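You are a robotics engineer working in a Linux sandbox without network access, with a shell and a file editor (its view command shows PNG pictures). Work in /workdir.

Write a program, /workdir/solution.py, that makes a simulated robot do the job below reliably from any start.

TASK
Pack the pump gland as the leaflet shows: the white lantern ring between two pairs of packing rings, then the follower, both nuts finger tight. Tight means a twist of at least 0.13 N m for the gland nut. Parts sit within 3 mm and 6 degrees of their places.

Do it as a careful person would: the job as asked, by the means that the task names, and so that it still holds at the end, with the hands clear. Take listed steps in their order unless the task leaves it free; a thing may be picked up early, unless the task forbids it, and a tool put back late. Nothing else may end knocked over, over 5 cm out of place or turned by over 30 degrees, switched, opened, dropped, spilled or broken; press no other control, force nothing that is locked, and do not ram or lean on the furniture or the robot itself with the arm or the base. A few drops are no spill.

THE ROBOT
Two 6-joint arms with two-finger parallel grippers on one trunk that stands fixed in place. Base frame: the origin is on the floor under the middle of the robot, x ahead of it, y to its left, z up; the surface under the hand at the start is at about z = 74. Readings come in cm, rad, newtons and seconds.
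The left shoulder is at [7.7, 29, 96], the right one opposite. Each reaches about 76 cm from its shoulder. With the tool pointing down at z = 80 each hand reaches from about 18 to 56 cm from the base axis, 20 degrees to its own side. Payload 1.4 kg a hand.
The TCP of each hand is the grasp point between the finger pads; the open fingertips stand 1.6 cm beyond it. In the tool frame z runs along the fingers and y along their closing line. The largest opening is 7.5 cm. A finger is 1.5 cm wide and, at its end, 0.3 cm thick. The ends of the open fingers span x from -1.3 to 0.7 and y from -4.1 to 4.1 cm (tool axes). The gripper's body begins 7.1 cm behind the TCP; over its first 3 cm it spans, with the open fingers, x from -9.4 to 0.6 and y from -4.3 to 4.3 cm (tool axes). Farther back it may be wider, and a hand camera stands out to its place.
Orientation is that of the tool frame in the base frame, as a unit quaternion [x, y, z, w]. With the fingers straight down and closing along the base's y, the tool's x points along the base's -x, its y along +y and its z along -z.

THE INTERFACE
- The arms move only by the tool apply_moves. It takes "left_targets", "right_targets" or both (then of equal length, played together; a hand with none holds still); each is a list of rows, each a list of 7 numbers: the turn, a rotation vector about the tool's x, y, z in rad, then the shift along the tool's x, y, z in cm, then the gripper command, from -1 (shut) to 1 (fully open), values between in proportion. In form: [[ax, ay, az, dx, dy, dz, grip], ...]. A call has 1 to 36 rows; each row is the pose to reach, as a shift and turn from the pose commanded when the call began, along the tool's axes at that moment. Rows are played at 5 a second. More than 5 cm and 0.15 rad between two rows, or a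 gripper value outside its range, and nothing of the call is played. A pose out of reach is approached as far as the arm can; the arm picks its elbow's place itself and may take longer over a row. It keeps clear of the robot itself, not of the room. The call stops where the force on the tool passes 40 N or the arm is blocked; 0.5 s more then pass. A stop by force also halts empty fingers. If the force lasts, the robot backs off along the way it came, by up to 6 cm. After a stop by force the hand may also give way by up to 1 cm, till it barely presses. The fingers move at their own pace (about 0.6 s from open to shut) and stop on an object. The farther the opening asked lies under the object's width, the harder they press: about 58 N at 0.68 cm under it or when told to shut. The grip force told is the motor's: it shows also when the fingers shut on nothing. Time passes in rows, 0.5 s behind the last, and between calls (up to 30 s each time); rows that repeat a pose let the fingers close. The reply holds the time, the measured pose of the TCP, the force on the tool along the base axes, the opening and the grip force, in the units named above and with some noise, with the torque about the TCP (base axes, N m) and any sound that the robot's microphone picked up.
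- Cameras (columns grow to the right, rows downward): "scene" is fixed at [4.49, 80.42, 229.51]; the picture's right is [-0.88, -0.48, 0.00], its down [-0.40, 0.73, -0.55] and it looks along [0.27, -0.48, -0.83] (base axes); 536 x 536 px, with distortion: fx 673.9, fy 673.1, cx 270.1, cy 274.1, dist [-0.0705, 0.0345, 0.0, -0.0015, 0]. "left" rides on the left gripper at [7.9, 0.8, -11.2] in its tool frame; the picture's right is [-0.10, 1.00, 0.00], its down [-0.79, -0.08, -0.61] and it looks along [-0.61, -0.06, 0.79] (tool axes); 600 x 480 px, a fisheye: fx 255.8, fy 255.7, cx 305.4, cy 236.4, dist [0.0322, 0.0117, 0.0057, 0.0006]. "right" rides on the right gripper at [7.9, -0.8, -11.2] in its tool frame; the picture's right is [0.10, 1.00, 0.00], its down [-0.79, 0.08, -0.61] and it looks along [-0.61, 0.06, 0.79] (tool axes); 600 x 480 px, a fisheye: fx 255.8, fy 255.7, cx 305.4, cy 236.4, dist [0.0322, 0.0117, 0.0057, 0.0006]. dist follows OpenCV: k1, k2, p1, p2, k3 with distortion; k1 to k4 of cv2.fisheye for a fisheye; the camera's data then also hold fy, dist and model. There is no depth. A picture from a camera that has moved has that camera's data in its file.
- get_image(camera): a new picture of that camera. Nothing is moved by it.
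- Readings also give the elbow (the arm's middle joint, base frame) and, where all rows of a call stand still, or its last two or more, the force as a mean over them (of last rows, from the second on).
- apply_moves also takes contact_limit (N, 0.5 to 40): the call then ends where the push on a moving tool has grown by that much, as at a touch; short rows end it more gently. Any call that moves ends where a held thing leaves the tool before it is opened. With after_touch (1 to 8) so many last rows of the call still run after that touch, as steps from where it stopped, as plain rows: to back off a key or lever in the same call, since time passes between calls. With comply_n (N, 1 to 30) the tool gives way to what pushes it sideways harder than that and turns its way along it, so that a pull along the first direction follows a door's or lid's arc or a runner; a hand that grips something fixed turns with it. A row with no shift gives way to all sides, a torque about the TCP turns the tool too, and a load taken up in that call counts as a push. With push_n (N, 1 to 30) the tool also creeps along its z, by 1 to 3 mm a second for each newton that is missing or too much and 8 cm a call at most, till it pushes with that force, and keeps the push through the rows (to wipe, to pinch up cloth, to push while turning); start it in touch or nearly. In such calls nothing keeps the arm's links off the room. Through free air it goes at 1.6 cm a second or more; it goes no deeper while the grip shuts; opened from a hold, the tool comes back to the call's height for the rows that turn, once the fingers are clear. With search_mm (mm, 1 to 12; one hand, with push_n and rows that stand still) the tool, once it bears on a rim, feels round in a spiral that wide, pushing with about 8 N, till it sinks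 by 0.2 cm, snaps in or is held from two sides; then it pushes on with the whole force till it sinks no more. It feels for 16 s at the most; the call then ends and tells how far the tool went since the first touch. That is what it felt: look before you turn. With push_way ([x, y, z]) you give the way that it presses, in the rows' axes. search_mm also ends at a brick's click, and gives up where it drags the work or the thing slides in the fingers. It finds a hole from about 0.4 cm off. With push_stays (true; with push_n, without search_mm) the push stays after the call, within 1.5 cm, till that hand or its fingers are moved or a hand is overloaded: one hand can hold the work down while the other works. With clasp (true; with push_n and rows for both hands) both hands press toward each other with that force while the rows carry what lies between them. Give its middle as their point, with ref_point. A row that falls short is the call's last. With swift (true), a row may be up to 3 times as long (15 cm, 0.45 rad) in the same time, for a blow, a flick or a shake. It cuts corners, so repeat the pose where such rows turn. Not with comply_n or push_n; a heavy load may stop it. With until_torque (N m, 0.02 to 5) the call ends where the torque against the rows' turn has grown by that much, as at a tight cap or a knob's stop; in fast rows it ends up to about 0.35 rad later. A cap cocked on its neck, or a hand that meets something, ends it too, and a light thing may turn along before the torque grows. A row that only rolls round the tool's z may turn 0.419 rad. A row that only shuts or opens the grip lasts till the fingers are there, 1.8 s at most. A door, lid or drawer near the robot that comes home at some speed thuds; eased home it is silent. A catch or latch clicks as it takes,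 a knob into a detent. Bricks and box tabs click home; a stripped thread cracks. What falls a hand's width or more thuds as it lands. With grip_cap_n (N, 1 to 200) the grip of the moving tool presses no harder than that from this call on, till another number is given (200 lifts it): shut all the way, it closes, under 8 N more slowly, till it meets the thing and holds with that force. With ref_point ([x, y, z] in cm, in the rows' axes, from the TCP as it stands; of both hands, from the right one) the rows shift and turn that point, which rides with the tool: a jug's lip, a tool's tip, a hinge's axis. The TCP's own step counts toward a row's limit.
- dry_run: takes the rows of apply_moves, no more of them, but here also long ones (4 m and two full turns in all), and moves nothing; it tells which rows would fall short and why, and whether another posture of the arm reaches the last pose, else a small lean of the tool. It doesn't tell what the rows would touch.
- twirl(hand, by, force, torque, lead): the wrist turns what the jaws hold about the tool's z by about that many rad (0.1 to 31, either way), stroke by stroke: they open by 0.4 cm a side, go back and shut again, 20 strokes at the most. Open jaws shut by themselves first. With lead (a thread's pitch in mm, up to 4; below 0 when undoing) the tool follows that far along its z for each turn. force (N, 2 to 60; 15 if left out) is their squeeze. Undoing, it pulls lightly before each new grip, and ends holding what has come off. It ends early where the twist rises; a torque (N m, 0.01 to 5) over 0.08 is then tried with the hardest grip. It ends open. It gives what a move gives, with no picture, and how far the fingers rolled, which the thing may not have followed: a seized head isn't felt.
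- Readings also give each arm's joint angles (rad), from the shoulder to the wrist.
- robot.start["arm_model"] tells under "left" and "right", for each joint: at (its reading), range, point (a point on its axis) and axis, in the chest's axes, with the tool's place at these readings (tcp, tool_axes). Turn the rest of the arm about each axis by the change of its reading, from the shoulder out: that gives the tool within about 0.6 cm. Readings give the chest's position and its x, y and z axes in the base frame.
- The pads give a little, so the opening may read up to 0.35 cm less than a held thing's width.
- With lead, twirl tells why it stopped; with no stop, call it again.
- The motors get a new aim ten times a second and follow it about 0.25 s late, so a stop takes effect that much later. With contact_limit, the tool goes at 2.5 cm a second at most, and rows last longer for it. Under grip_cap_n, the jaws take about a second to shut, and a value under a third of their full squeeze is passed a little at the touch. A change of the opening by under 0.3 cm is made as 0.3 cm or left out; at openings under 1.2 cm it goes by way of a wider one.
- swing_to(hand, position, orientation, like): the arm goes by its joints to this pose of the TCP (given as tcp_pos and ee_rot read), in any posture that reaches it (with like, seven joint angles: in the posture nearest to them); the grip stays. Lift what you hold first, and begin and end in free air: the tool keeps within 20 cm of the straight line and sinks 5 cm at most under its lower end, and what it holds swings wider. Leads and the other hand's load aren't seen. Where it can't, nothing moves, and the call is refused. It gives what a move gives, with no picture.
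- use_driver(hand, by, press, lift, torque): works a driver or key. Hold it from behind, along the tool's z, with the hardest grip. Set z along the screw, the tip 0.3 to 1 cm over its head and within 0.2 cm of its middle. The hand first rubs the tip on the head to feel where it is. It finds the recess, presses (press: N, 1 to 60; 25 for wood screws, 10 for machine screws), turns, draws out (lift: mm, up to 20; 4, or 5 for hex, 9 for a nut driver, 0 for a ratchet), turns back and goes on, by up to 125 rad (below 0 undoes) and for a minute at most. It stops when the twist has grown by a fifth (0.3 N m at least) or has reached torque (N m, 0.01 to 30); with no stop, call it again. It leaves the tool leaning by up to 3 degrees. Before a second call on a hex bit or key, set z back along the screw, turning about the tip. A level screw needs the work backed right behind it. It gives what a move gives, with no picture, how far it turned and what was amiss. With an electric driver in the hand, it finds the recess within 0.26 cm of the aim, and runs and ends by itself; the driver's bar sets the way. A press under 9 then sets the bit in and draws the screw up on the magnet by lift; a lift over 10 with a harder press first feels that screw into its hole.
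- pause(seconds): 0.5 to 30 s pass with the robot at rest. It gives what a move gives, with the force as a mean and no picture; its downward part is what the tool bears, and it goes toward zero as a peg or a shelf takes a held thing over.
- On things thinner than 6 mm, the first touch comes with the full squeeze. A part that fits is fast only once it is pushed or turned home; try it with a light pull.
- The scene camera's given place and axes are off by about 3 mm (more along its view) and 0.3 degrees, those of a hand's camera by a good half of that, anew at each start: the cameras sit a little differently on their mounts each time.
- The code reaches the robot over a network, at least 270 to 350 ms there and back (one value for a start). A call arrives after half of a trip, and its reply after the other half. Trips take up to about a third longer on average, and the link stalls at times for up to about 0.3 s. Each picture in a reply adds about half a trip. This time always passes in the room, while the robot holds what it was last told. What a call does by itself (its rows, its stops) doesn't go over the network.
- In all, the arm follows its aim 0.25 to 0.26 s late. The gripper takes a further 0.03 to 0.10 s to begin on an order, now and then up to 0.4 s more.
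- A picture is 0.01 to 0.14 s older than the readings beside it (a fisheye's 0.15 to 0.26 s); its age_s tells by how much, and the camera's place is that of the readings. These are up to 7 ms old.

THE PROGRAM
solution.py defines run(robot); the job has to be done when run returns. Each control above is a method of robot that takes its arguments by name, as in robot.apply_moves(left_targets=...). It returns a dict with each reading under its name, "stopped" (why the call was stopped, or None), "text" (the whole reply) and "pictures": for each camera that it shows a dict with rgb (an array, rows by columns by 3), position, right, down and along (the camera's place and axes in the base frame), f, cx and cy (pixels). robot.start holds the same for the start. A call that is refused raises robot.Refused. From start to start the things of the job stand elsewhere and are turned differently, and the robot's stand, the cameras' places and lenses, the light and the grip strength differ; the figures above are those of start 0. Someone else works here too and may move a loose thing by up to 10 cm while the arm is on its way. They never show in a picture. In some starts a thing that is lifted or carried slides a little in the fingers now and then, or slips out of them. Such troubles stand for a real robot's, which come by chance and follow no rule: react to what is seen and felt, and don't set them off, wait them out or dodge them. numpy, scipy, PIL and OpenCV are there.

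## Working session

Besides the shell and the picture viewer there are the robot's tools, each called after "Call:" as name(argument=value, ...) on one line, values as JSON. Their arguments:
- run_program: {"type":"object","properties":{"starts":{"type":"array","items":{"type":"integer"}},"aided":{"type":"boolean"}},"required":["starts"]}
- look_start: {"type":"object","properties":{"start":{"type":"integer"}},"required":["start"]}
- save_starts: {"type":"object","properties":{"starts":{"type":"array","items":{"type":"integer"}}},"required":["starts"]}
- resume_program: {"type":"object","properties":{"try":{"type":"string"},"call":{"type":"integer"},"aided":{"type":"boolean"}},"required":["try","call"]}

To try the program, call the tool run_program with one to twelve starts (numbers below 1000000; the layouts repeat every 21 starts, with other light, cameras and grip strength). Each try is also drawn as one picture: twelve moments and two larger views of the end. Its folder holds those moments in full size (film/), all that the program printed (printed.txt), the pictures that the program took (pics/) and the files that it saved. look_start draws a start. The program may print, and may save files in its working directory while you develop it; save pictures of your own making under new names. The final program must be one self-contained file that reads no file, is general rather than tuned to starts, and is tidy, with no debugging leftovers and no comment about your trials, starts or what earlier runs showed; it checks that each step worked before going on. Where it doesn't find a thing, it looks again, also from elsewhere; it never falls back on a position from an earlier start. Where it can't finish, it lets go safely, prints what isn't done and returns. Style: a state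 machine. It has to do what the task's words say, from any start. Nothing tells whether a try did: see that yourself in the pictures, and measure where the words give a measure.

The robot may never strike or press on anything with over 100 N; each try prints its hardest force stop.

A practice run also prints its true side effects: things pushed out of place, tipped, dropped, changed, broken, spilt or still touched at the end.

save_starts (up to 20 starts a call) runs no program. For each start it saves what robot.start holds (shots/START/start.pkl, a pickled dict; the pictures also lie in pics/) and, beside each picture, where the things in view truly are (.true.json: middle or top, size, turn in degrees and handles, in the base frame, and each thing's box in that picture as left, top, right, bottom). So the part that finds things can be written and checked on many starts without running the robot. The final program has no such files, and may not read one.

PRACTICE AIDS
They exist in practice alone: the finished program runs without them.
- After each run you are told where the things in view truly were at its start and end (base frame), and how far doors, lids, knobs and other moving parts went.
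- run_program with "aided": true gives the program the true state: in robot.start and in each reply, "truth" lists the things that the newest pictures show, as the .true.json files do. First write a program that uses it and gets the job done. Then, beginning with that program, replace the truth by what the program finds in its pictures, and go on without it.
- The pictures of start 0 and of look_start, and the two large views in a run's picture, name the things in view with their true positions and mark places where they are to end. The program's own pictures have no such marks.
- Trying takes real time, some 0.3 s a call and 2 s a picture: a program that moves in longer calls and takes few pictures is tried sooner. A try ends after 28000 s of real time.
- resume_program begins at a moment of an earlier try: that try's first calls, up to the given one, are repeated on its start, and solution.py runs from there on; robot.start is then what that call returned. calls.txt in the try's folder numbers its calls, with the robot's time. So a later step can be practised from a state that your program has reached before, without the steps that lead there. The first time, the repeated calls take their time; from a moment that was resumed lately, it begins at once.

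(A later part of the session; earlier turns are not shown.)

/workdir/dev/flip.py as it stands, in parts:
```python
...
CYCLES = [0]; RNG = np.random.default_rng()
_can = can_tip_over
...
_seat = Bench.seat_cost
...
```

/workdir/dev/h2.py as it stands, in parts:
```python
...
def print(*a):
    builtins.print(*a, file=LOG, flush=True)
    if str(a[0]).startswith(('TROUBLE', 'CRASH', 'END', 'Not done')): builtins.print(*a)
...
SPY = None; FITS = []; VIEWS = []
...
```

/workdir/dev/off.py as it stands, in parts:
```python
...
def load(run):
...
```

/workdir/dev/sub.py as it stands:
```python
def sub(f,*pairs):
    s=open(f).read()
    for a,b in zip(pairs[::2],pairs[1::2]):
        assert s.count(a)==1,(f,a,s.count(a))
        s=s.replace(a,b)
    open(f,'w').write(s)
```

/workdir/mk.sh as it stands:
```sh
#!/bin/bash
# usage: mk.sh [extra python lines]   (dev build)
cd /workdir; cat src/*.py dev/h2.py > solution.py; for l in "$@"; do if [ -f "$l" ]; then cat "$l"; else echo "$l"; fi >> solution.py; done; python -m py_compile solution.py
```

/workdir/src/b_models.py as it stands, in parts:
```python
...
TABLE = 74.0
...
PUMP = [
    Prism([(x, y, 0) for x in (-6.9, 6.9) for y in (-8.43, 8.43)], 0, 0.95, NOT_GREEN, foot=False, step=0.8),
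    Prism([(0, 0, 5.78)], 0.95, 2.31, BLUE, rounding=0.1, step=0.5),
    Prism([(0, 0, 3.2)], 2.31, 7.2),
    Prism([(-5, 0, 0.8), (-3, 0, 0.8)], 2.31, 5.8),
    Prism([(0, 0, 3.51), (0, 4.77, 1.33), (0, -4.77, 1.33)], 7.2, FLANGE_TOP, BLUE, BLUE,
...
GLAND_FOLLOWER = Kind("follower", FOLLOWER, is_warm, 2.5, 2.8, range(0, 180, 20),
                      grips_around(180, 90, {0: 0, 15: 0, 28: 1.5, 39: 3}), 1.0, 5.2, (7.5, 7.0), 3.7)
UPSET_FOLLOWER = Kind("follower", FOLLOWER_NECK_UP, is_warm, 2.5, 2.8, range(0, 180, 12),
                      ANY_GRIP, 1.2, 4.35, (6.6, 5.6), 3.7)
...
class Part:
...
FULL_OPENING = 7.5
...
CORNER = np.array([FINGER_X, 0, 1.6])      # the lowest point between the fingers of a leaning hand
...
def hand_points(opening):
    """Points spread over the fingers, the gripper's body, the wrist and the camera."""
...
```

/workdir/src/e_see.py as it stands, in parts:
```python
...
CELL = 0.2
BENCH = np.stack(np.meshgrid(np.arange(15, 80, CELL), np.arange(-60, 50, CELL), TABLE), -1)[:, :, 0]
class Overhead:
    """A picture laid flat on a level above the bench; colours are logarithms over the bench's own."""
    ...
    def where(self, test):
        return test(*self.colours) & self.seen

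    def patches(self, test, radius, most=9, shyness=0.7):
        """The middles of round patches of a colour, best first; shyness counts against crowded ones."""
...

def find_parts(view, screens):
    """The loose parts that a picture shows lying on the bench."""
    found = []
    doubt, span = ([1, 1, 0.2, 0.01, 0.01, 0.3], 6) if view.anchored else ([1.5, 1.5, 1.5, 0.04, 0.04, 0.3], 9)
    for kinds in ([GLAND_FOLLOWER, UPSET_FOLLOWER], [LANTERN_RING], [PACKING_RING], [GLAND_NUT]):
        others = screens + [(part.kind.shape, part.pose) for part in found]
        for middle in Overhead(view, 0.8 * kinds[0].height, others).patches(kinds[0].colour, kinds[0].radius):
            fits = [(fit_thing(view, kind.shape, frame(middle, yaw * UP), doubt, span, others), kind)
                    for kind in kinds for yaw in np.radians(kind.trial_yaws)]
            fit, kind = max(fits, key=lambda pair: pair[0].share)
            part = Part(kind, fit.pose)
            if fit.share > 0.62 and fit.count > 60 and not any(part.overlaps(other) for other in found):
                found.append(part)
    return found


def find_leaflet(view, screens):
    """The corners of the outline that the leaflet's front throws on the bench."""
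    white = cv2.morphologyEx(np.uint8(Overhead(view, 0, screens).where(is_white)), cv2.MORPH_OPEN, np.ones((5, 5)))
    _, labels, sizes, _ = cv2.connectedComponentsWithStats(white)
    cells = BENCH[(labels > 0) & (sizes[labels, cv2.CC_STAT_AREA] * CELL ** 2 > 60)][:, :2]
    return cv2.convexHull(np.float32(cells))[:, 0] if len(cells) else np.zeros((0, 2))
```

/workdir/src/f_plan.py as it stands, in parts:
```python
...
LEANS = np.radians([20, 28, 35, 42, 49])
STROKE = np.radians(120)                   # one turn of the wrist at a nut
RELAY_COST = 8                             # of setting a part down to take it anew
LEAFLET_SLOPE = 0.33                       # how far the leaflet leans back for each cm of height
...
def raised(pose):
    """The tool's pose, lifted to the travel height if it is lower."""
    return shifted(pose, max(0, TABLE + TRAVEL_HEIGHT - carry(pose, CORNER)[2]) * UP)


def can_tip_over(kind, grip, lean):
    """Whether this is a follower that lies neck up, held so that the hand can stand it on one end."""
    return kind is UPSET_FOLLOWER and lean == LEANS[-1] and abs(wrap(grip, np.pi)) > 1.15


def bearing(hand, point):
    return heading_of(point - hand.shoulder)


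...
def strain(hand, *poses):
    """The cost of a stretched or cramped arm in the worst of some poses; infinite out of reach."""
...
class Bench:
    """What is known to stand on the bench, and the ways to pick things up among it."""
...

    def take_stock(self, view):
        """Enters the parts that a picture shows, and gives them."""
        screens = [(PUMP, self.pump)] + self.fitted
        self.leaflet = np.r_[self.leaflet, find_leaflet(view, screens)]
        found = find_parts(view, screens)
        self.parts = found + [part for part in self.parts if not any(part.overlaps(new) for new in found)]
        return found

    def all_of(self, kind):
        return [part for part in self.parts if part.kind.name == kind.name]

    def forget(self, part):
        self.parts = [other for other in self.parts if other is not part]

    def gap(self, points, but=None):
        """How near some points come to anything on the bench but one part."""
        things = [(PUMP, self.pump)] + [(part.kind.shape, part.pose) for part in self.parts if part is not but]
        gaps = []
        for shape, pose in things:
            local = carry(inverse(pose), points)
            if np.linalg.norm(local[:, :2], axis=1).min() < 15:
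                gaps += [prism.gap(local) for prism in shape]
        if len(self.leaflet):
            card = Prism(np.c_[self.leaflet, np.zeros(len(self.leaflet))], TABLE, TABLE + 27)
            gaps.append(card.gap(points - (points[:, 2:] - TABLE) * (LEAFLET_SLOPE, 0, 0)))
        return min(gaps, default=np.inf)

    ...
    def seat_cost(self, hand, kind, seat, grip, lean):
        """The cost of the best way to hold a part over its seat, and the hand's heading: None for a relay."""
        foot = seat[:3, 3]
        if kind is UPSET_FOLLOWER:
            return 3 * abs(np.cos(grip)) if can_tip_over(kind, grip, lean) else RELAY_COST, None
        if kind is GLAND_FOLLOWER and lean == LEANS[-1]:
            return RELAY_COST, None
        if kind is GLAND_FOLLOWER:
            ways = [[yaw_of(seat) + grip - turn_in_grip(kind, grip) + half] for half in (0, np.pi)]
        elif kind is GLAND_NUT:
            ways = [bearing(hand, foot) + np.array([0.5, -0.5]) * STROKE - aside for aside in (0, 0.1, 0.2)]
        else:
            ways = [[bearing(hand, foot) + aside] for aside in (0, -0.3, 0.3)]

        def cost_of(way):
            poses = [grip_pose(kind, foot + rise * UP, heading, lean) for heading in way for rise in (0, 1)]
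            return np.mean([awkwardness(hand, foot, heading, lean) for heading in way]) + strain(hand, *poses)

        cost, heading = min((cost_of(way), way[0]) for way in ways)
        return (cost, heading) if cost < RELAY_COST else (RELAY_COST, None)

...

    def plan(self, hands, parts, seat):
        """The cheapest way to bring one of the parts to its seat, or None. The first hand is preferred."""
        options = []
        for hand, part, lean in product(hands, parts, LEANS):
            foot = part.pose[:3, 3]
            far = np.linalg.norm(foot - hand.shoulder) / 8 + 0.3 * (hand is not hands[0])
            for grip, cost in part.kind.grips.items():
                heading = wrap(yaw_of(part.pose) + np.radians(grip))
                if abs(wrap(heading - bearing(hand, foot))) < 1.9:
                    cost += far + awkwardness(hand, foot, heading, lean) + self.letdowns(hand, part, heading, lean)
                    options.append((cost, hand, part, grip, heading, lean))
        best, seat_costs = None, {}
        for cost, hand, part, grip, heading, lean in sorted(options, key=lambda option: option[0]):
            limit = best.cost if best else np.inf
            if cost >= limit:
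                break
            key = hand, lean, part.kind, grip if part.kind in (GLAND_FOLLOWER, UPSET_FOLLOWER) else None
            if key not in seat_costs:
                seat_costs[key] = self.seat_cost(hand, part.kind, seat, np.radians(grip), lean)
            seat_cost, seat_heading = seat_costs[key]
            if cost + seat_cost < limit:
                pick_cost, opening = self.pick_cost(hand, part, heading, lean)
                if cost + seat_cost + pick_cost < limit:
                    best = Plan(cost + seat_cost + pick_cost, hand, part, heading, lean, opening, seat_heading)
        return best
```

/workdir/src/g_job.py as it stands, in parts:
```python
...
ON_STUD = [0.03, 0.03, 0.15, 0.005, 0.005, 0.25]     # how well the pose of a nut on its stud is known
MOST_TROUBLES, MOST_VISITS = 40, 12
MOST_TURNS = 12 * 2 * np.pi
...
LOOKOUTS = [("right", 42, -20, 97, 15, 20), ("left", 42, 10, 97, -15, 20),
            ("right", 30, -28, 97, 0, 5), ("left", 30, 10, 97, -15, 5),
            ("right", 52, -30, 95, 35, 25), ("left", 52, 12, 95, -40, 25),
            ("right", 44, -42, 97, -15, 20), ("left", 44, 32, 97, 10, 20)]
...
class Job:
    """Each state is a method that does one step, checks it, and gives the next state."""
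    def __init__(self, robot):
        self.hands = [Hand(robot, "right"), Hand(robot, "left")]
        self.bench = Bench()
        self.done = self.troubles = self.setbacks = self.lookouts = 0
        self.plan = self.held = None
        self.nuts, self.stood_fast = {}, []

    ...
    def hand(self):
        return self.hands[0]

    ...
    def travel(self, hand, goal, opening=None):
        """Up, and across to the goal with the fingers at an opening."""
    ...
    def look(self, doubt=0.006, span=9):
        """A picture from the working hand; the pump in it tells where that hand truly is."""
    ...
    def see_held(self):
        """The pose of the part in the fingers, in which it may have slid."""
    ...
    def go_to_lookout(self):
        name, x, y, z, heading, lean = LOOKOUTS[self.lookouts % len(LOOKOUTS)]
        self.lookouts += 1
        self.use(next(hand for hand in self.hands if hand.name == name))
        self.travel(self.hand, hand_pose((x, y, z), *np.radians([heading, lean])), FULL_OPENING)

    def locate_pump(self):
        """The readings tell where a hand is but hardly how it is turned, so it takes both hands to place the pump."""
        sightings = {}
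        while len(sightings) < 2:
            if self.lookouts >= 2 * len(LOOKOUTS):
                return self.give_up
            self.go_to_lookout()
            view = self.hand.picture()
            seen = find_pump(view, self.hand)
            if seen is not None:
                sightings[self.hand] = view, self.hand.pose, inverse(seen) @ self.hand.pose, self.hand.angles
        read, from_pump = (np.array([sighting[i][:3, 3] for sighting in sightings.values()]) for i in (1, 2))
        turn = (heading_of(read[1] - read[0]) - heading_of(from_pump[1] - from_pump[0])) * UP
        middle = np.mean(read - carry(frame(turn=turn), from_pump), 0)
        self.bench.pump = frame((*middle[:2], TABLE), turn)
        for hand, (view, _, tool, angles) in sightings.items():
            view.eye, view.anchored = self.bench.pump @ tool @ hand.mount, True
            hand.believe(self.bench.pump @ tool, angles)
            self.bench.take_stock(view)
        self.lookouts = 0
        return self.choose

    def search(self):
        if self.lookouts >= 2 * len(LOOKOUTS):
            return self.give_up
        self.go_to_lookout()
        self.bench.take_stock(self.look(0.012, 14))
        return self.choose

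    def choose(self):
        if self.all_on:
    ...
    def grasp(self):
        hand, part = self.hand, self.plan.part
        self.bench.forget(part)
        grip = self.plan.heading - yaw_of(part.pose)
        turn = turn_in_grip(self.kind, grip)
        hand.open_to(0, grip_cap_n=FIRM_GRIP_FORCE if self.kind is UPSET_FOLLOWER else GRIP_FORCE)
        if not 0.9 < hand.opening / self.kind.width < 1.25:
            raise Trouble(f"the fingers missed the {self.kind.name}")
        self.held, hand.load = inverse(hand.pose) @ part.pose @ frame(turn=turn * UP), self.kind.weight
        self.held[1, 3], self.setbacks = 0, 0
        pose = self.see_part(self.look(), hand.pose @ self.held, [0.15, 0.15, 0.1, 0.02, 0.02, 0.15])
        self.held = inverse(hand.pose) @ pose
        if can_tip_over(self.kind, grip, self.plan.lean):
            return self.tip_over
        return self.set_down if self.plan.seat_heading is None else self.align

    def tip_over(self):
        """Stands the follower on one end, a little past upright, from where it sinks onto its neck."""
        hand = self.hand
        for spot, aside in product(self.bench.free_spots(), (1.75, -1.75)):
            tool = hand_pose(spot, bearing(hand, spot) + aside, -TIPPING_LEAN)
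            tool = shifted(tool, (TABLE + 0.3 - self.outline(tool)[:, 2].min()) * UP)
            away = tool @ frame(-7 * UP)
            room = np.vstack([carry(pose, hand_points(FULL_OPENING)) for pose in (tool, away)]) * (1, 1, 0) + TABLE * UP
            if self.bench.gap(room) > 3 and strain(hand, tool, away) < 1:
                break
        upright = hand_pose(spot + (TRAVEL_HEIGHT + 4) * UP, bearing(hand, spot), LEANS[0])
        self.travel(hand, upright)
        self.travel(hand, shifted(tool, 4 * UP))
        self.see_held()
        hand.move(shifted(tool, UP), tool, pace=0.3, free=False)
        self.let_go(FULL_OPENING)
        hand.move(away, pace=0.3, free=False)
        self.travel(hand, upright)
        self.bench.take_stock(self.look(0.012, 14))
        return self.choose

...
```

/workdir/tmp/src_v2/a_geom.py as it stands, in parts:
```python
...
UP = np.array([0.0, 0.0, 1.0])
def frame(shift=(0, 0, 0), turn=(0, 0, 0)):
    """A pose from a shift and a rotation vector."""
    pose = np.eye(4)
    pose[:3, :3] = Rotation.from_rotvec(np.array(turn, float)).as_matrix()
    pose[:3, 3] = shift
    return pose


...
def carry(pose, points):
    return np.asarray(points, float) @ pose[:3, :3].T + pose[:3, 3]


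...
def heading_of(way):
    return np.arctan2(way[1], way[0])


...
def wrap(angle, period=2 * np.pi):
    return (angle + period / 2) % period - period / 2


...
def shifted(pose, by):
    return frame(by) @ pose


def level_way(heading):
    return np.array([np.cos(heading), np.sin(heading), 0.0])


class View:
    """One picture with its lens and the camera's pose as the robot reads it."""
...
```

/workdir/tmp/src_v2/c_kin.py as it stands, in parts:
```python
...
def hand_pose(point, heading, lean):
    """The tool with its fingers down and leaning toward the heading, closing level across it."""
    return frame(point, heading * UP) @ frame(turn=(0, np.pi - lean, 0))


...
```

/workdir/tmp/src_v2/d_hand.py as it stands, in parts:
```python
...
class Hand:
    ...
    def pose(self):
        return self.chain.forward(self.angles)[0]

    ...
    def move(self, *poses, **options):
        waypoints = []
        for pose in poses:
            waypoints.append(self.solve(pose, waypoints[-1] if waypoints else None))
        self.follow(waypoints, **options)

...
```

Call:
run_program(starts=[3,28,40,54], aided=true)

```text
start 3: the program ran to its end; ended at 561 s after 275 calls; force stops 0; side effects: none; picture: runs/032_start3/film.png
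truly, at the start (base frame, cm): packing ring middle [46.0, 3.8, 74.5], turned -67.0 degrees; packing ring middle [43.2, 19.6, 74.5], turned -119.0 degrees; lantern ring middle [56.3, 10.5, 74.7], turned -79.0 degrees; packing ring middle [63.5, 1.7, 74.5], turned -88.0 degrees; packing ring middle [55.8, 20.0, 74.5], turned -61.0 degrees; gland follower middle [64.2, -34.6, 75.3], turned -83.0 degrees; gland nut middle [48.5, -20.6, 74.5], turned -125.0 degrees; gland nut middle [41.2, -35.9, 74.5], turned -62.0 degrees
truly, at the end (base frame, cm): packing ring middle [46.0, 3.8, 74.5], turned -67.0 degrees; packing ring middle [43.2, 19.6, 74.5], turned -119.0 degrees; lantern ring middle [56.3, 10.5, 74.7], turned -79.0 degrees; packing ring middle [63.5, 1.7, 74.5], turned -88.0 degrees; packing ring middle [55.8, 20.0, 74.5], turned -61.0 degrees; gland follower middle [46.4, -44.6, 75.3], turned 62.0 degrees; gland nut middle [48.5, -20.6, 74.5], turned -125.0 degrees; gland nut middle [41.2, -35.9, 74.5], turned -62.0 degrees; leaflet middle [79.5, -19.1, 87.3], turned -91.0 degrees
TROUBLE tip_over 5 22 the follower isn't where it should be
END tip dev  [([35.1, -23.3, 75.3], -73.0, 180)] [True]
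END tip back [([38.8, -19.7, 75.3], 9.0, 180)] [True]
END tip back [([35.5, -3.8, 75.3], -15.0, 0)] [False]
END tip dev  [([27.8, -11.6, 75.3], 32.0, 180)] [True]
TROUBLE tip_over 5 141 the left arm was stopped: stopped in row 5 (left hand): the held thing left the tool; the commanded pose is now the measured one
TROUBLE descend 5 198 the fingers don't get round the follower
END tip back [([36.2, -7.0, 75.3], -42.0, 0)] [False]
END tip dev  [([46.4, -44.6, 75.3], 62.0, 180)] [True]
END done 5 t 560.6 pump (array([54.11, -9.55]), np.float64(-0.1))

start 28: the program ran to its end; ended at 475 s after 213 calls; force stops 0; side effects: none; picture: runs/032_start28/film.png
truly, at the start (base frame, cm): packing ring middle [41.9, 3.4, 74.5], turned -54.0 degrees; packing ring middle [44.7, 20.3, 74.5], turned -107.0 degrees; lantern ring middle [52.1, 2.0, 74.7], turned -76.0 degrees; packing ring middle [59.7, 11.2, 74.5], turned -111.0 degrees; packing ring middle [59.7, 27.6, 74.5], turned -115.0 degrees; gland follower middle [55.7, -33.2, 75.3], turned -103.0 degrees; gland nut middle [41.6, -31.0, 74.5], turned -95.0 degrees; gland nut middle [34.8, -34.7, 74.5], turned -95.0 degrees
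truly, at the end (base frame, cm): packing ring middle [41.9, 3.4, 74.5], turned -54.0 degrees; packing ring middle [44.7, 20.3, 74.5], turned -107.0 degrees; lantern ring middle [52.1, 2.0, 74.7], turned -76.0 degrees; packing ring middle [59.7, 11.2, 74.5], turned -111.0 degrees; packing ring middle [59.7, 27.6, 74.5], turned -115.0 degrees; gland follower middle [35.7, -6.7, 75.3], turned -58.0 degrees; gland nut middle [41.6, -31.0, 74.5], turned -95.0 degrees; gland nut middle [34.8, -34.7, 74.5], turned -95.0 degrees; leaflet middle [79.2, 1.3, 87.3], turned -88.0 degrees
END tip dev  [([41.3, -25.2, 75.3], 47.0, 180)] [True]
END tip back [([34.9, -6.7, 75.3], -41.0, 0)] []
END tip dev  [([46.3, -44.9, 75.3], 65.0, 180)] [True]
END tip back [([34.7, -6.5, 75.3], -38.0, 0)] []
TROUBLE tip_over 5 121 the follower isn't where it should be
TROUBLE tip_over 5 143 the left arm was stopped: stopped in row 5 (left hand): the held thing left the tool; the commanded pose is now the measured one
TROUBLE tip_over 5 163 the right arm was stopped: stopped in row 8 (right hand): the held thing left the tool; the commanded pose is now the measured one
END tip dev  [([38.6, -22.9, 75.3], -73.0, 180)] [True]
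END tip back [([35.7, -6.7, 75.3], -58.0, 0)] [True]
END done 5 t 473.9 pump (array([54.37, -9.82]), np.float64(-0.3))

start 40: the program ran to its end; ended at 577 s after 262 calls; force stops 0; side effects: none; picture: runs/032_start40/film.png
truly, at the start (base frame, cm): packing ring middle [51.1, -0.7, 74.5], turned -86.0 degrees; packing ring middle [39.2, 0.9, 74.5], turned -124.0 degrees; lantern ring middle [45.6, -7.5, 74.7], turned -103.0 degrees; packing ring middle [62.6, 1.3, 74.5], turned -102.0 degrees; packing ring middle [44.4, 9.9, 74.5], turned -113.0 degrees; gland follower middle [58.9, -41.3, 75.3], turned -81.0 degrees; gland nut middle [55.9, -30.5, 74.5], turned -117.0 degrees; gland nut middle [41.6, -37.2, 74.5], turned -86.0 degrees
truly, at the end (base frame, cm): packing ring middle [51.1, -0.7, 74.5], turned -86.0 degrees; packing ring middle [39.2, 0.9, 74.5], turned -124.0 degrees; lantern ring middle [45.6, -7.5, 74.7], turned -103.0 degrees; packing ring middle [62.6, 1.3, 74.5], turned -102.0 degrees; packing ring middle [44.4, 9.9, 74.5], turned -113.0 degrees; gland follower middle [38.9, -20.0, 76.4], turned -87.0 degrees; gland nut middle [55.9, -30.5, 74.5], turned -117.0 degrees; gland nut middle [41.6, -37.2, 74.5], turned -86.0 degrees
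TROUBLE tip_over 5 45 the follower isn't where it should be
TROUBLE tip_over 5 69 the follower isn't where it should be
END tip dev  [([38.8, -21.6, 75.3], -89.0, 180)] [True]
END tip back [([36.8, -19.1, 75.3], 88.0, 0)] [False]
TROUBLE tip_over 5 142 the follower isn't where it should be
END tip dev  [([33.2, -39.6, 75.3], 68.0, 180)] [True]
END tip back [([38.9, -20.0, 76.4], -87.0, 75)] []
Not done: follower, nut, nut, tightening the nuts
END done 5 t 576.4 pump (array([ 54.34, -19.76]), np.float64(1.1))

start 54: the program ran to its end; ended at 634 s after 302 calls; force stops 0; side effects: none; picture: runs/032_start54/film.png
truly, at the start (base frame, cm): packing ring middle [43.1, 12.0, 74.5], turned -118.0 degrees; packing ring middle [52.9, 16.7, 74.5], turned -80.0 degrees; lantern ring middle [56.0, 7.8, 74.7], turned -57.0 degrees; packing ring middle [63.1, 7.4, 74.5], turned -80.0 degrees; packing ring middle [55.0, 24.3, 74.5], turned -96.0 degrees; gland follower middle [64.1, -35.4, 75.3], turned -89.0 degrees; gland nut middle [51.1, -26.6, 74.5], turned -96.0 degrees; gland nut middle [49.1, -39.8, 74.5], turned -72.0 degrees
truly, at the end (base frame, cm): packing ring middle [43.1, 12.0, 74.5], turned -118.0 degrees; packing ring middle [52.9, 16.7, 74.5], turned -80.0 degrees; lantern ring middle [56.0, 7.8, 74.7], turned -57.0 degrees; packing ring middle [63.1, 7.4, 74.5], turned -80.0 degrees; packing ring middle [55.0, 24.3, 74.5], turned -96.0 degrees; gland follower middle [38.0, -6.7, 75.3], turned 38.0 degrees; gland nut middle [51.1, -26.6, 74.5], turned -96.0 degrees; gland nut middle [49.1, -39.8, 74.5], turned -72.0 degrees
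END tip dev  [([38.8, -25.2, 75.3], -76.0, 180)] [True]
END tip back [([35.4, -7.1, 75.3], -28.0, 0)] [False]
TROUBLE grasp 5 96 the follower isn't where it should be
TROUBLE tip_over 5 125 the follower isn't where it should be
TROUBLE tip_over 5 150 the follower isn't where it should be
TROUBLE grasp 5 171 the follower isn't where it should be
TROUBLE tip_over 5 195 the follower isn't where it should be
TROUBLE tip_over 5 218 the follower isn't where it should be
TROUBLE tip_over 5 242 the follower isn't where it should be
TROUBLE tip_over 5 267 the follower isn't where it should be
TROUBLE tip_over 5 292 the follower isn't where it should be
Not done: follower, nut, nut, tightening the nuts
END done 5 t 634.1 pump (array([54.14, -9.57]), np.float64(-0.3))
```

```bash
cd /workdir && for s in 3 28 40 54; do echo "-- $s"; grep -v "^      want" runs/032_start$s/dev.txt | awk '/^== descend/{d=$0} /^== grasp/{getline; g=""} /^== tip_over/{t=$6} /part /{p=$0} /^END tip back|^TROUBLE tip/{ if (p ~ / (180|17.|[6-9].|10.|11.)$/ ) print t, substr(d,index(d,"head")), p, $2, $3}' | sed 's/  */ /g' | cut -c1-200; done; python - <<'EOF'
import cv2,glob,numpy as np,pickle
ims=[]
for s,idx in ((28,[1,3,-1]),(40,[-1])):
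    L=open(f'/workdir/runs/032_start{s}/dev.txt').read().split('\n')
    ns=[int(next(l for l in L[i::-1] if l.startswith('   @')).split()[0][1:]) for i,l in enumerate(L) if l.startswith('END tip')]
    for i in idx:
        d=pickle.load(open(f'/workdir/runs/032_start{s}/v_{ns[i]:03d}.pkl','rb'))
        print(s,ns[i],[(k,'%.2f'%max([f[2] for f in d['fits'] if k in f[0]],default=0)) for k in ('PUMP','FOLLOWER','FOLLOWER_NECK_UP')])
        ims.append(np.asarray(d['picture']['rgb'])[20:300,130:480,::-1])
cv2.imwrite('/workdir/tmp/f.png',np.hstack(ims))
EOF
```

```text
-- 3
18 head -68 lean 49 open 7.5 seat nan part 0.39/238 [-12.31 -15.09 10.69] tilt [-21.3 51.8] yaw -153.6 inhand [1.1 0.01 2.58] TRUE [41.2, -23.7, 85.2] -16.0 101 tip_over 5
67 head -58 lean 49 open 6.6 seat nan part 0.66/130 [-13.18 -3.11 10.24] tilt [-37.3 41. ] yaw -134.4 inhand [1.57 0.03 2.5 ] TRUE [40.2, -12.2, 84.0] 0.0 78 tip back
97 head -6 lean 49 open 6.6 seat nan part 0.62/134 [-16.23 6.71 8.99] tilt [-48.8 -28.3] yaw -62.7 inhand [ 1.26 -0. 2.57] TRUE [36.7, -3.9, 82.7] -31.0 81 tip back
140 head -133 lean 49 open 6.6 seat nan part 0.83/126 [-26.46 -1.55 0.16] tilt [ 0. -0.] yaw 121.8 inhand [ 1.63 -0. 2.71] TRUE [27.7, -11.5, 75.3] 32.0 180 tip_over 5
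241 head -43 lean 49 open 6.6 seat nan part 0.70/124 [-14.13 -2.44 10.32] tilt [-38.1 40.6] yaw -136.8 inhand [ 1.53 -0. 2.46] TRUE [39.1, -11.6, 83.9] -49.0 78 tip back
-- 28
44 head 47 lean 49 open 6.6 seat nan part 0.64/123 [-13.88 -2.82 10.16] tilt [-38.3 40.5] yaw -136.2 inhand [ 1.57 -0.02 2.64] TRUE [39.4, -12.0, 83.7] -49.0 77 tip back
93 head 64 lean 49 open 6.6 seat nan part 0.71/125 [-14.05 -2.25 10.58] tilt [-37.9 40.3] yaw -136.6 inhand [ 1.52 -0. 2.61] TRUE [39.2, -11.5, 84.1] -46.0 77 tip back
117 head -38 lean 49 open 7.5 seat nan part 0.36/243 [-15.55 7.31 9.48] tilt [-47.6 -30.1] yaw -57.9 inhand [ 1.67 -0.01 3.22] TRUE [37.4, -3.3, 83.3] 28.0 102 tip_over 5
202 head -73 lean 49 open 6.6 seat nan part 0.63/125 [-13.83 -2.17 10.58] tilt [-37.6 40.7] yaw -136.9 inhand [1.37 0. 2.61] TRUE [39.4, -11.4, 84.1] -41.0 77 tip back
-- 40
41 head -10 lean 49 open 7.5 seat nan part 0.41/228 [-13.39 -20.13 10.03] tilt [-28.6 -48.7] yaw -32.4 inhand [ 1.03 -0.02 2.6 ] TRUE [40.7, -41.1, 83.7] 7.0 99 tip_over 5
65 head 63 lean 49 open 7.5 seat nan part 0.21/253 [-13.39 -19.92 10.78] tilt [-32.6 -45.5] yaw -35.0 inhand [ 1.47 -0.07 2.4 ] TRUE [40.6, -41.2, 84.0] 63.0 103 tip_over 5
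114 head 91 lean 49 open 6.6 seat nan part 0.47/123 [-15.51 -4.24 10.35] tilt [-22.7 51.6] yaw 23.3 inhand [ 1.65 -0.08 2.36] TRUE [38.0, -23.4, 83.5] 122.0 78 tip back
138 head 88 lean 49 open 7.5 seat nan part 0.22/253 [-13.13 -19.64 10.61] tilt [-30. -47.4] yaw 147.8 inhand [ 1.26 -0.03 2.86] TRUE [40.7, -41.0, 84.3] 62.0 102 tip_over 5
186 head 53 lean 49 open 6.6 seat nan part 0.69/126 [-15.19 -4.28 10.19] tilt [-21.6 51.1] yaw -160.7 inhand [1.43 0.02 2.61] TRUE [38.4, -23.3, 83.6] -113.0 77 tip back
-- 54
72 head -76 lean 49 open 6.6 seat nan part 0.69/124 [-13.03 -2.75 10.69] tilt [-36.8 41.6] yaw -138.6 inhand [ 1.59 -0. 2.47] TRUE [40.3, -11.9, 84.4] -51.0 78 tip back
121 head 37 lean 49 open 7.5 seat nan part 0.25/253 [ -3.8 -34.3 11.38] tilt [-32.2 -45.7] yaw -34.9 inhand [1.51 0.04 2.92] TRUE [49.5, -44.6, 85.4] 48.0 103 tip_over 5
146 head 35 lean 49 open 7.5 seat nan part 0.37/256 [-12.62 -17.42 10.17] tilt [-18.6 52.5] yaw -160.0 inhand [ 0.72 -0. 2.97] TRUE [40.9, -26.0, 84.6] -71.0 102 tip_over 5
191 head 36 lean 49 open 7.5 seat nan part 0.37/255 [-12.97 -21.55 10.52] tilt [-11.8 54.5] yaw -167.2 inhand [0.76 0.04 2.97] TRUE [40.8, -29.9, 84.9] -76.0 102 tip_over 5
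214 head 33 lean 49 open 7.5 seat nan part 0.44/253 [ -4.17 -34.46 11.47] tilt [-29.5 -47.7] yaw -31.8 inhand [1.15 0.02 2.8 ] TRUE [49.3, -44.5, 85.5] 49.0 102 tip_over 5
238 head 33 lean 49 open 7.5 seat nan part 0.31/255 [-12.7 -19.07 10.9 ] tilt [-15.7 -53.4] yaw -16.1 inhand [1.15 0.05 2.87] TRUE [40.8, -30.3, 84.9] 68.0 101 tip_over 5
263 head 33 lean 49 open 7.5 seat nan part 0.32/244 [ -4.03 -34.25 11.16] tilt [-31.4 -46.7] yaw -33.6 inhand [1.35 0.03 2.74] TRUE [49.4, -44.3, 85.3] 53.0 101 tip_over 5
288 head 37 lean 49 open 7.5 seat nan part 0.39/248 [-12.5 -28.44 11.02] tilt [-28.6 -48.7] yaw -30.3 inhand [1.1 0.07 2.75] TRUE [40.9, -38.5, 84.9] 54.0 101 tip_over 5
28 55 [('PUMP', '0.94'), ('FOLLOWER', '0.25'), ('FOLLOWER_NECK_UP', '0.38')]
28 104 [('PUMP', '0.94'), ('FOLLOWER', '0.22'), ('FOLLOWER_NECK_UP', '0.30')]
28 213 [('PUMP', '0.93'), ('FOLLOWER', '0.23'), ('FOLLOWER_NECK_UP', '0.28')]
40 197 [('PUMP', '0.95'), ('FOLLOWER', '0.24'), ('FOLLOWER_NECK_UP', '0.41')]
```

View /workdir/tmp/f.png

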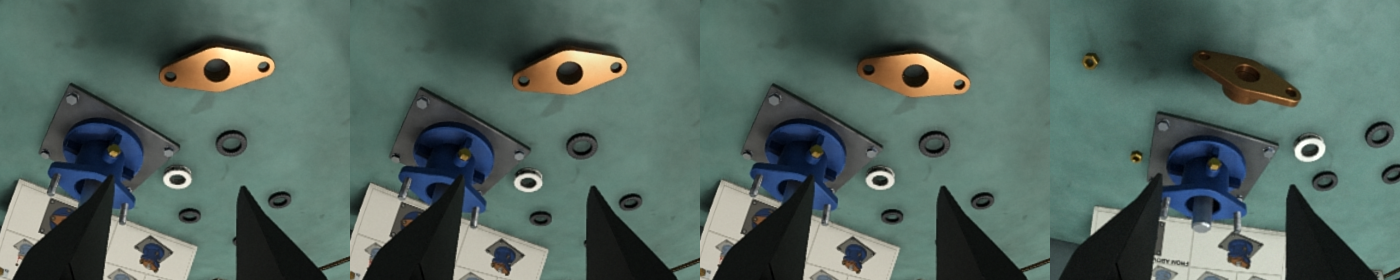

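```bash
cd /workdir && python - <<'EOF'
exec(open('dev/sub.py').read())
sub('src/e_see.py',
'''        return found


def fit_thing(''',
'''        return found

    def blots(self, test, least_area):
        """The cells (x, y) of each large, coherent area of a colour."""
        mask = cv2.morphologyEx(np.uint8(self.where(test)), cv2.MORPH_OPEN, np.ones((5, 5)))
        _, labels, sizes, _ = cv2.connectedComponentsWithStats(mask)
        large = np.flatnonzero(sizes[:, cv2.CC_STAT_AREA] * CELL ** 2 > least_area)
        return [np.float32(BENCH[labels == label][:, :2]) for label in large if label]


def fit_thing(''',
'''def find_parts(view, screens):
    """The loose parts that a picture shows lying on the bench."""
    found = []
    doubt, span = ([1, 1, 0.2, 0.01, 0.01, 0.3], 6) if view.anchored else ([1.5, 1.5, 1.5, 0.04, 0.04, 0.3], 9)
''',
'''def find_parts(view, screens, known, askew):
    """The loose parts that a picture shows on the bench; with askew, also those that lean on something."""
    found = []
    doubt, span = ([1, 1, 0.2, 0.01, 0.01, 0.3], 6) if view.anchored else ([1.5, 1.5, 1.5, 0.04, 0.04, 0.3], 9)
    if askew and view.anchored:
        doubt, span = [1, 1, 0.4, 0.2, 0.2, 0.3], 9
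''',
'''        for middle in Overhead(view, 0.8 * kinds[0].height, others).patches(kinds[0].colour, kinds[0].radius):
            fits = [(fit_thing(view, kind.shape, frame(middle, yaw * UP), doubt, span, others), kind)
                    for kind in kinds for yaw in np.radians(kind.trial_yaws)]
''',
'''        middles = Overhead(view, 0.8 * kinds[0].height, others).patches(kinds[0].colour, kinds[0].radius)
        places = [[Part(kind, frame(middle, yaw * UP)) for kind in kinds for yaw in np.radians(kind.trial_yaws)]
                  for middle in middles]
        for guesses in places + [[part] for part in known if part.kind in kinds]:
            fits = [(fit_thing(view, guess.kind.shape, guess.pose, doubt, span, others), guess.kind) for guess in guesses]
''',
'''    white = cv2.morphologyEx(np.uint8(Overhead(view, 0, screens).where(is_white)), cv2.MORPH_OPEN, np.ones((5, 5)))
    _, labels, sizes, _ = cv2.connectedComponentsWithStats(white)
    cells = BENCH[(labels > 0) & (sizes[labels, cv2.CC_STAT_AREA] * CELL ** 2 > 60)][:, :2]
    return cv2.convexHull(np.float32(cells))[:, 0] if len(cells) else np.zeros((0, 2))
''',
'''    blots = Overhead(view, 0, screens).blots(is_white, 60)
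    return cv2.convexHull(np.vstack(blots))[:, 0] if blots else np.zeros((0, 2))


def find_lumps(view, screens):
    """The middle and the crosswise heading of each brass thing of the follower's size, however it lies."""
    lumps = []
    for cells in Overhead(view, 2.4, screens).blots(is_warm, 15):
        spreads, axes = np.linalg.eigh(np.cov(cells.T))
        if 2.2 < np.sqrt(spreads[1]) < 4 and spreads[1] > 2 * spreads[0]:
            lumps.append((np.r_[cells.mean(0), TABLE], heading_of(axes[:, 0])))
    return lumps
''')
sub('src/f_plan.py',
"abs(wrap(grip, np.pi)) > 1.15", "abs(np.cos(grip)) < 0.1",
"return 3 * abs(np.cos(grip)) if can_tip_over(kind, grip, lean) else RELAY_COST, None", "return 0 if can_tip_over(kind, grip, lean) else RELAY_COST, None",
"    def take_stock(self, view):", "    def take_stock(self, view, askew=False):",
"found = find_parts(view, screens)", "found = find_parts(view, screens, self.parts, askew)",
'''    def plan(self, hands, parts, seat):''',
'''    def sweep(self, hand, lumps):
        """The ends of the roomiest stroke of the fingertips across one of the lumps, or None."""
        best, most_room = None, 0.5
        for (middle, across), side, aside, lean in product(lumps, (-1, 1), (0, -0.7, 0.7), LEANS[::2]):
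            way, tool = side * level_way(across), hand_pose((0, 0, 0), bearing(hand, middle) + aside, lean)
            ends = [shifted(tool, middle + far * way + SWEEP_HEIGHT * UP - carry(tool, CORNER)) for far in (-4, 4)]
            room = min(2, *[self.gap(carry(end, hand_points(SWEEP_OPENING))) for end in ends])
            room *= np.interp(self.gap([middle + 5 * way]), (0, 4), (0.5, 1))
            if room > most_room and strain(hand, *ends) < 8:
                best, most_room = ends, room
        return best

    def plan(self, hands, parts, seat):''',
"        things = [(PUMP, self.pump)] + [(part.kind.shape, part.pose) for part in self.parts if part is not but]\n",
"        things = [(PUMP, self.pump)] + [(part.kind.shape, part.pose) for part in self.parts if part is not but]\n",
"RELAY_COST = 8 ", "SWEEP_HEIGHT, SWEEP_OPENING = 3.4, 1.5      # over a follower that lies flat, into one that stands on its side\nRELAY_COST = 8 ")
sub('src/f_plan.py', "self.gap([middle + 5 * way])", "self.gap(middle[None] + 5 * way)")
sub('src/g_job.py',
'''        self.go_to_lookout()
        self.bench.take_stock(self.look(0.012, 14))
        return self.choose

    def choose(self):
        if self.all_on:
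            return self.reach_nut
''',
'''        self.go_to_lookout()
        view, second_round = self.look(0.012, 14), self.lookouts > len(LOOKOUTS)
        self.bench.take_stock(view, askew=second_round)
        if second_round and view.anchored and self.kind is GLAND_FOLLOWER and not self.bench.all_of(self.kind):
            self.sweep = self.bench.sweep(self.hand, find_lumps(view, [(PUMP, self.bench.pump)]))
        return self.lay_flat if self.sweep else self.choose

    def lay_flat(self):
        """Tips over a follower that stands on its side."""
        hand, (start, end), self.sweep = self.hand, self.sweep, None
        self.travel(hand, shifted(start, 4 * UP), SWEEP_OPENING)
        self.look()
        hand.move(start, end, pace=0.2, free=False)
        self.travel(hand, raised(end), FULL_OPENING)
        self.bench.take_stock(self.look(0.012, 14))
        return self.choose

    def choose(self):
        self.choices += 1
        if self.all_on:
            return self.reach_nut
        if self.choices > MOST_CHOICES:
            return self.give_up
''',
"self.done = self.troubles = self.setbacks = self.lookouts = 0\n        self.plan = self.held = None",
"self.done = self.troubles = self.setbacks = self.lookouts = self.choices = 0\n        self.plan = self.held = self.sweep = None",
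"MOST_TROUBLES, MOST_VISITS = 40, 12", "MOST_TROUBLES, MOST_CHOICES, MOST_VISITS = 40, 150, 12",
"        self.held[1, 3], self.setbacks = 0, 0\n", "        self.held[1, 3] = self.setbacks = self.lookouts = 0\n",
"""        self.travel(hand, shifted(tool, 4 * UP))
        self.see_held()
        hand.move(shifted(tool, UP), tool,""",
"""        self.travel(hand, shifted(tool, 4 * UP))
        self.look()
        hand.move(shifted(tool, UP), tool,""")
EOF
grep -n "^== search" runs/032_start40/dev.txt | sed -n '1p;2p;$p'; ls runs/032_start40/s_*search* | tail -17 | head -2; cat > /tmp/t5.py <<'EOF'
exec(open('/workdir/dev/off.py').read())
for run in ('032_start40','031_start231'):
  for f in sorted(glob.glob(f'/workdir/runs/{run}/v_*.pkl')):
    d=pickle.load(open(f,'rb'))
    if d['state']=='search' or f.endswith('197.pkl'):
        v=View(d['picture']); v.eye=d['eye']; v.anchored=True; v.blocked=np.unpackbits(d['blocked']).reshape(480,600); sc=[(PUMP,d['extra']['pump'])]
        print(f[-7:-4],d['extra']['hand'][0],[(m[:2].round(1).tolist(),round(np.degrees(a))) for m,a in find_lumps(v,sc)],[(p.kind.name[:4],round(np.degrees(np.arccos(p.pose[2,2])))) for p in find_parts(v,sc,[],True)])
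EOF
python /tmp/t5.py
```

```text
402:== search done 5 call 197 t 422
407:== search done 5 call 199 t 427
527:== search done 5 call 259 t 570
runs/032_start40/s_197_search.pkl
runs/032_start40/s_199_search.pkl
197 r [([38.900001525878906, -19.700000762939453], 176)] [('lant', 32), ('lant', 30), ('lant', 1), ('pack', 1), ('pack', 0), ('pack', 0), ('nut', 6), ('nut', 15)]
199 r [([38.900001525878906, -19.899999618530273], -180)] [('lant', 1), ('lant', 26), ('pack', 1), ('pack', 0), ('pack', 0), ('nut', 17), ('nut', 8)]
203 l [] [('lant', 1), ('pack', 1), ('pack', 1), ('pack', 0), ('pack', 1), ('nut', 20)]
207 r [([38.900001525878906, -19.799999237060547], 172)] [('lant', 18), ('lant', 35), ('pack', 0), ('pack', 1), ('pack', 1), ('nut', 13), ('nut', 14)]
211 l [([38.79999923706055, -19.899999618530273], -170)] [('pack', 1), ('pack', 2), ('pack', 1), ('pack', 0), ('nut', 23), ('nut', 37)]
215 r [([39.0, -19.399999618530273], -173)] [('lant', 0), ('pack', 1), ('pack', 0), ('pack', 0), ('pack', 0), ('nut', 15), ('nut', 25)]
219 l [([39.0, -20.299999237060547], -177)] [('lant', 0), ('pack', 0), ('pack', 1), ('pack', 1), ('pack', 1), ('nut', 11), ('nut', 18), ('nut', 20), ('nut', 20)]
223 r [([39.20000076293945, -21.600000381469727], 164)] [('pack', 1), ('pack', 1), ('nut', 4), ('nut', 10), ('nut', 31)]
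227 l [] [('lant', 1), ('pack', 0), ('pack', 0), ('pack', 0)]
231 r [([38.900001525878906, -19.899999618530273], -179)] [('lant', 1), ('lant', 38), ('pack', 0), ('pack', 0), ('pack', 0), ('pack', 4), ('nut', 15), ('nut', 6)]
235 l [] [('lant', 0), ('lant', 13), ('pack', 1), ('pack', 1), ('pack', 1), ('pack', 1), ('nut', 21)]
239 r [([38.900001525878906, -19.799999237060547], 172)] [('foll', 13), ('lant', 32), ('lant', 19), ('lant', 34), ('pack', 1), ('pack', 1), ('pack', 1), ('nut', 15), ('nut', 12)]
243 l [([38.70000076293945, -19.799999237060547], -170)] [('lant', 22), ('lant', 24), ('pack', 1), ('pack', 1), ('pack', 0), ('pack', 2), ('pack', 4), ('nut', 21), ('nut', 36)]
247 r [([39.0, -19.5], -173)] [('lant', 7), ('pack', 1), ('pack', 0), ('pack', 0), ('pack', 1), ('nut', 18)]
251 l [([39.0, -20.299999237060547], -178)] [('lant', 0), ('pack', 0), ('pack', 2), ('pack', 1), ('pack', 1), ('nut', 31), ('nut', 18), ('nut', 32), ('nut', 20), ('nut', 6), ('nut', 17)]
255 r [([39.20000076293945, -21.399999618530273], 165)] [('foll', 25), ('lant', 2), ('pack', 0), ('pack', 1), ('nut', 4), ('nut', 11)]
259 l [] [('lant', 1), ('pack', 1), ('pack', 1), ('pack', 0)]
208 r [([64.0, -22.600000381469727], -165)] [('foll', 5), ('lant', 35), ('nut', 12), ('nut', 4), ('nut', 37), ('nut', 27)]
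212 l [] [('lant', 35), ('nut', 22), ('nut', 19), ('nut', 24), ('nut', 25), ('nut', 36), ('nut', 6), ('nut', 26)]
216 r [([64.0999984741211, -23.100000381469727], -159)] [('foll', 10), ('lant', 32), ('nut', 37)]
```

```bash
cd /workdir && python - <<'EOF'
exec(open('dev/sub.py').read())
sub('src/e_see.py',
'''def find_parts(view, screens, known, askew):
    """The loose parts that a picture shows on the bench; with askew, also those that lean on something."""
''','''def find_parts(view, screens, known):
    """The loose parts that a picture shows lying on the bench, sought by their colours and where they were."""
''',
'''    if askew and view.anchored:
        doubt, span = [1, 1, 0.4, 0.2, 0.2, 0.3], 9
''','',
"            fits = [(fit_thing(view, guess.kind.shape, guess.pose, doubt, span, others), guess.kind) for guess in guesses]\n",
"            fits = [(fit_thing(view, each.kind.shape, each.pose, doubt, span, others), each.kind) for each in guesses]\n")
sub('src/f_plan.py', "take_stock(self, view, askew=False)", "take_stock(self, view)", "self.parts, askew)", "self.parts)")
sub('src/g_job.py',
'''        view, second_round = self.look(0.012, 14), self.lookouts > len(LOOKOUTS)
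        self.bench.take_stock(view, askew=second_round)
        if second_round and view.anchored and self.kind is GLAND_FOLLOWER and not self.bench.all_of(self.kind):
''',
'''        view = self.look(0.012, 14)
        self.bench.take_stock(view)
        lost = self.lookouts > len(LOOKOUTS) and not self.bench.all_of(self.kind)
        if lost and view.anchored and self.kind in (GLAND_FOLLOWER, UPSET_FOLLOWER):
''')
EOF
cat > /tmp/p.py <<'EOF'
RESUME='/workdir/runs/032_start40/s_227_search.pkl'
def PATCH(j): j.sweep=None; j.choices=0; print('END lookouts', j.lookouts)
STOP_AT=lambda j,s: s=='align'
MOST_TROUBLES=8
EOF
./mk.sh /tmp/p.py
```

```text
(no output)
```

Call:
resume_program(try="032_start40", call=227, aided=true)

```text
start 40: the program ran to its end; ended at 595 s after 47 calls; force stops 0; side effects: gl follower is still touched; picture: runs/033_start40/film.png
truly, at the start (base frame, cm): packing ring middle [51.1, -0.7, 74.5], turned -86.0 degrees; packing ring middle [39.2, 0.9, 74.5], turned -124.0 degrees; lantern ring middle [45.6, -7.5, 74.7], turned -103.0 degrees; packing ring middle [62.6, 1.3, 74.5], turned -102.0 degrees; packing ring middle [44.4, 9.9, 74.5], turned -113.0 degrees; gland follower middle [58.9, -41.3, 75.3], turned -81.0 degrees; gland nut middle [55.9, -30.5, 74.5], turned -117.0 degrees; gland nut middle [41.6, -37.2, 74.5], turned -86.0 degrees
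truly, at the end (base frame, cm): packing ring middle [51.1, -0.7, 74.5], turned -86.0 degrees; packing ring middle [39.2, 0.9, 74.5], turned -124.0 degrees; lantern ring middle [45.6, -7.5, 74.7], turned -103.0 degrees; packing ring middle [62.6, 1.3, 74.5], turned -102.0 degrees; packing ring middle [44.4, 9.9, 74.5], turned -113.0 degrees; gland follower middle [35.2, -15.6, 75.3], turned 99.0 degrees; gland nut middle [55.9, -30.5, 74.5], turned -117.0 degrees; gland nut middle [41.6, -37.2, 74.5], turned -86.0 degrees; leaflet middle [80.2, -17.0, 87.3], turned -84.0 degrees
END lookouts 8
END done 5 t 594.8 pump (array([ 54.34, -19.76]), np.float64(1.1))
```

```bash
cd /workdir && grep -v "^      want" runs/033_start40/dev.txt | grep "^==\|TRUE\|TROUBLE\|hud\|ound" | sed 's/ off \[[^]]*\]//; s/ T \[[^]]*\]//; s/tilt \[.*inhand/inhand/' | cut -c1-130 | head -24; cat > dev/flip2.py <<'EOF'
# dev: every second upsetting is done sideways, to get side-standing followers too
_see_held_part = Job.see_part
def lenient(self, view, guess, *a, **k):
    try: return _see_held_part(self, view, guess, *a, **k)
    except Trouble:
        if self.kind is GLAND_FOLLOWER and SPY.state == 'grasp': return guess
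        raise
Job.see_part = lenient
_lay = Job.lay_flat
def lay_flat(self):
    r = _lay(self); print('END lay', [(t['centre'], t['yaw'], t['tilt']) for t in SPY.truth if 'follower' in t['name'] and 'centre' in t]); return r
Job.lay_flat = lay_flat
def can_tip_over(kind, grip, lean):
    return _can(kind, grip, lean) if kind is UPSET_FOLLOWER else kind is GLAND_FOLLOWER and lean == LEANS[-1]
def seat_cost(self, hand, kind, seat, grip, lean):
    if kind is GLAND_FOLLOWER: return (0 if lean == LEANS[-1] else RELAY_COST), None
    return _seat(self, hand, kind, seat, grip, lean)
Bench.seat_cost = seat_cost
STOP_AT = lambda j, s: CYCLES[0] >= 8 and s == 'choose'
EOF
./mk.sh dev/flip.py dev/flip2.py
```

```text
== search done 5 call 227 t 494
== lay_flat done 5 call 231 t 501
== choose done 5 call 237 t 517
== approach done 5 call 237 t 517
== descend done 5 call 239 t 525 right follower cost 7.0 at [ 35.55 -20.4   74.01] head 103 lean 49 open 6.6 seat nan
      part 0.88/124 [-18.67  -0.18  -0.09] inhand [ 3.82 -0.04  4.65] TRUE [35.2, -20.3, 75.3] -78.0 180
      part 0.91/124 [-18.64  -0.22  -0.1 ] inhand [ 1.83 -0.19  2.78] TRUE [35.2, -20.3, 75.3] -78.0 180
      part 0.87/124 [-18.78  -0.18  -0.09] inhand [1.5  0.06 2.49] TRUE [35.2, -20.3, 75.3] -78.0 180
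== grasp done 5 call 248 t 540
      part 0.83/124 [-18.78  -0.3   -0.12] inhand [ 1.57 -0.01  2.38] TRUE [35.2, -20.3, 75.3] -78.0 180
== tip_over done 5 call 250 t 542
== choose done 5 call 261 t 571
== approach done 5 call 261 t 571
== descend done 5 call 263 t 577 right follower cost 6.4 at [ 35.52 -15.54  73.96] head 84 lean 35 open 7.5 seat 76
      part 0.86/210 [-18.7    4.61  -0.04] inhand [ 3.02 -0.09  5.04] TRUE [35.2, -15.6, 75.3] 99.0 0
      part 0.83/217 [-18.78   4.75  -0.01] inhand [1.32 0.08 2.96] TRUE [35.2, -15.6, 75.3] 99.0 0
      part 0.77/217 [-18.7    4.67  -0.06] inhand [1.22 0.02 2.54] TRUE [35.2, -15.6, 75.3] 99.0 0
== grasp done 5 call 272 t 592
      part 0.79/217 [-18.54   4.77  -0.13] inhand [1.27 0.01 2.5 ] TRUE [35.2, -15.6, 75.3] 99.0 0
== align done 5 call 274 t 595
```

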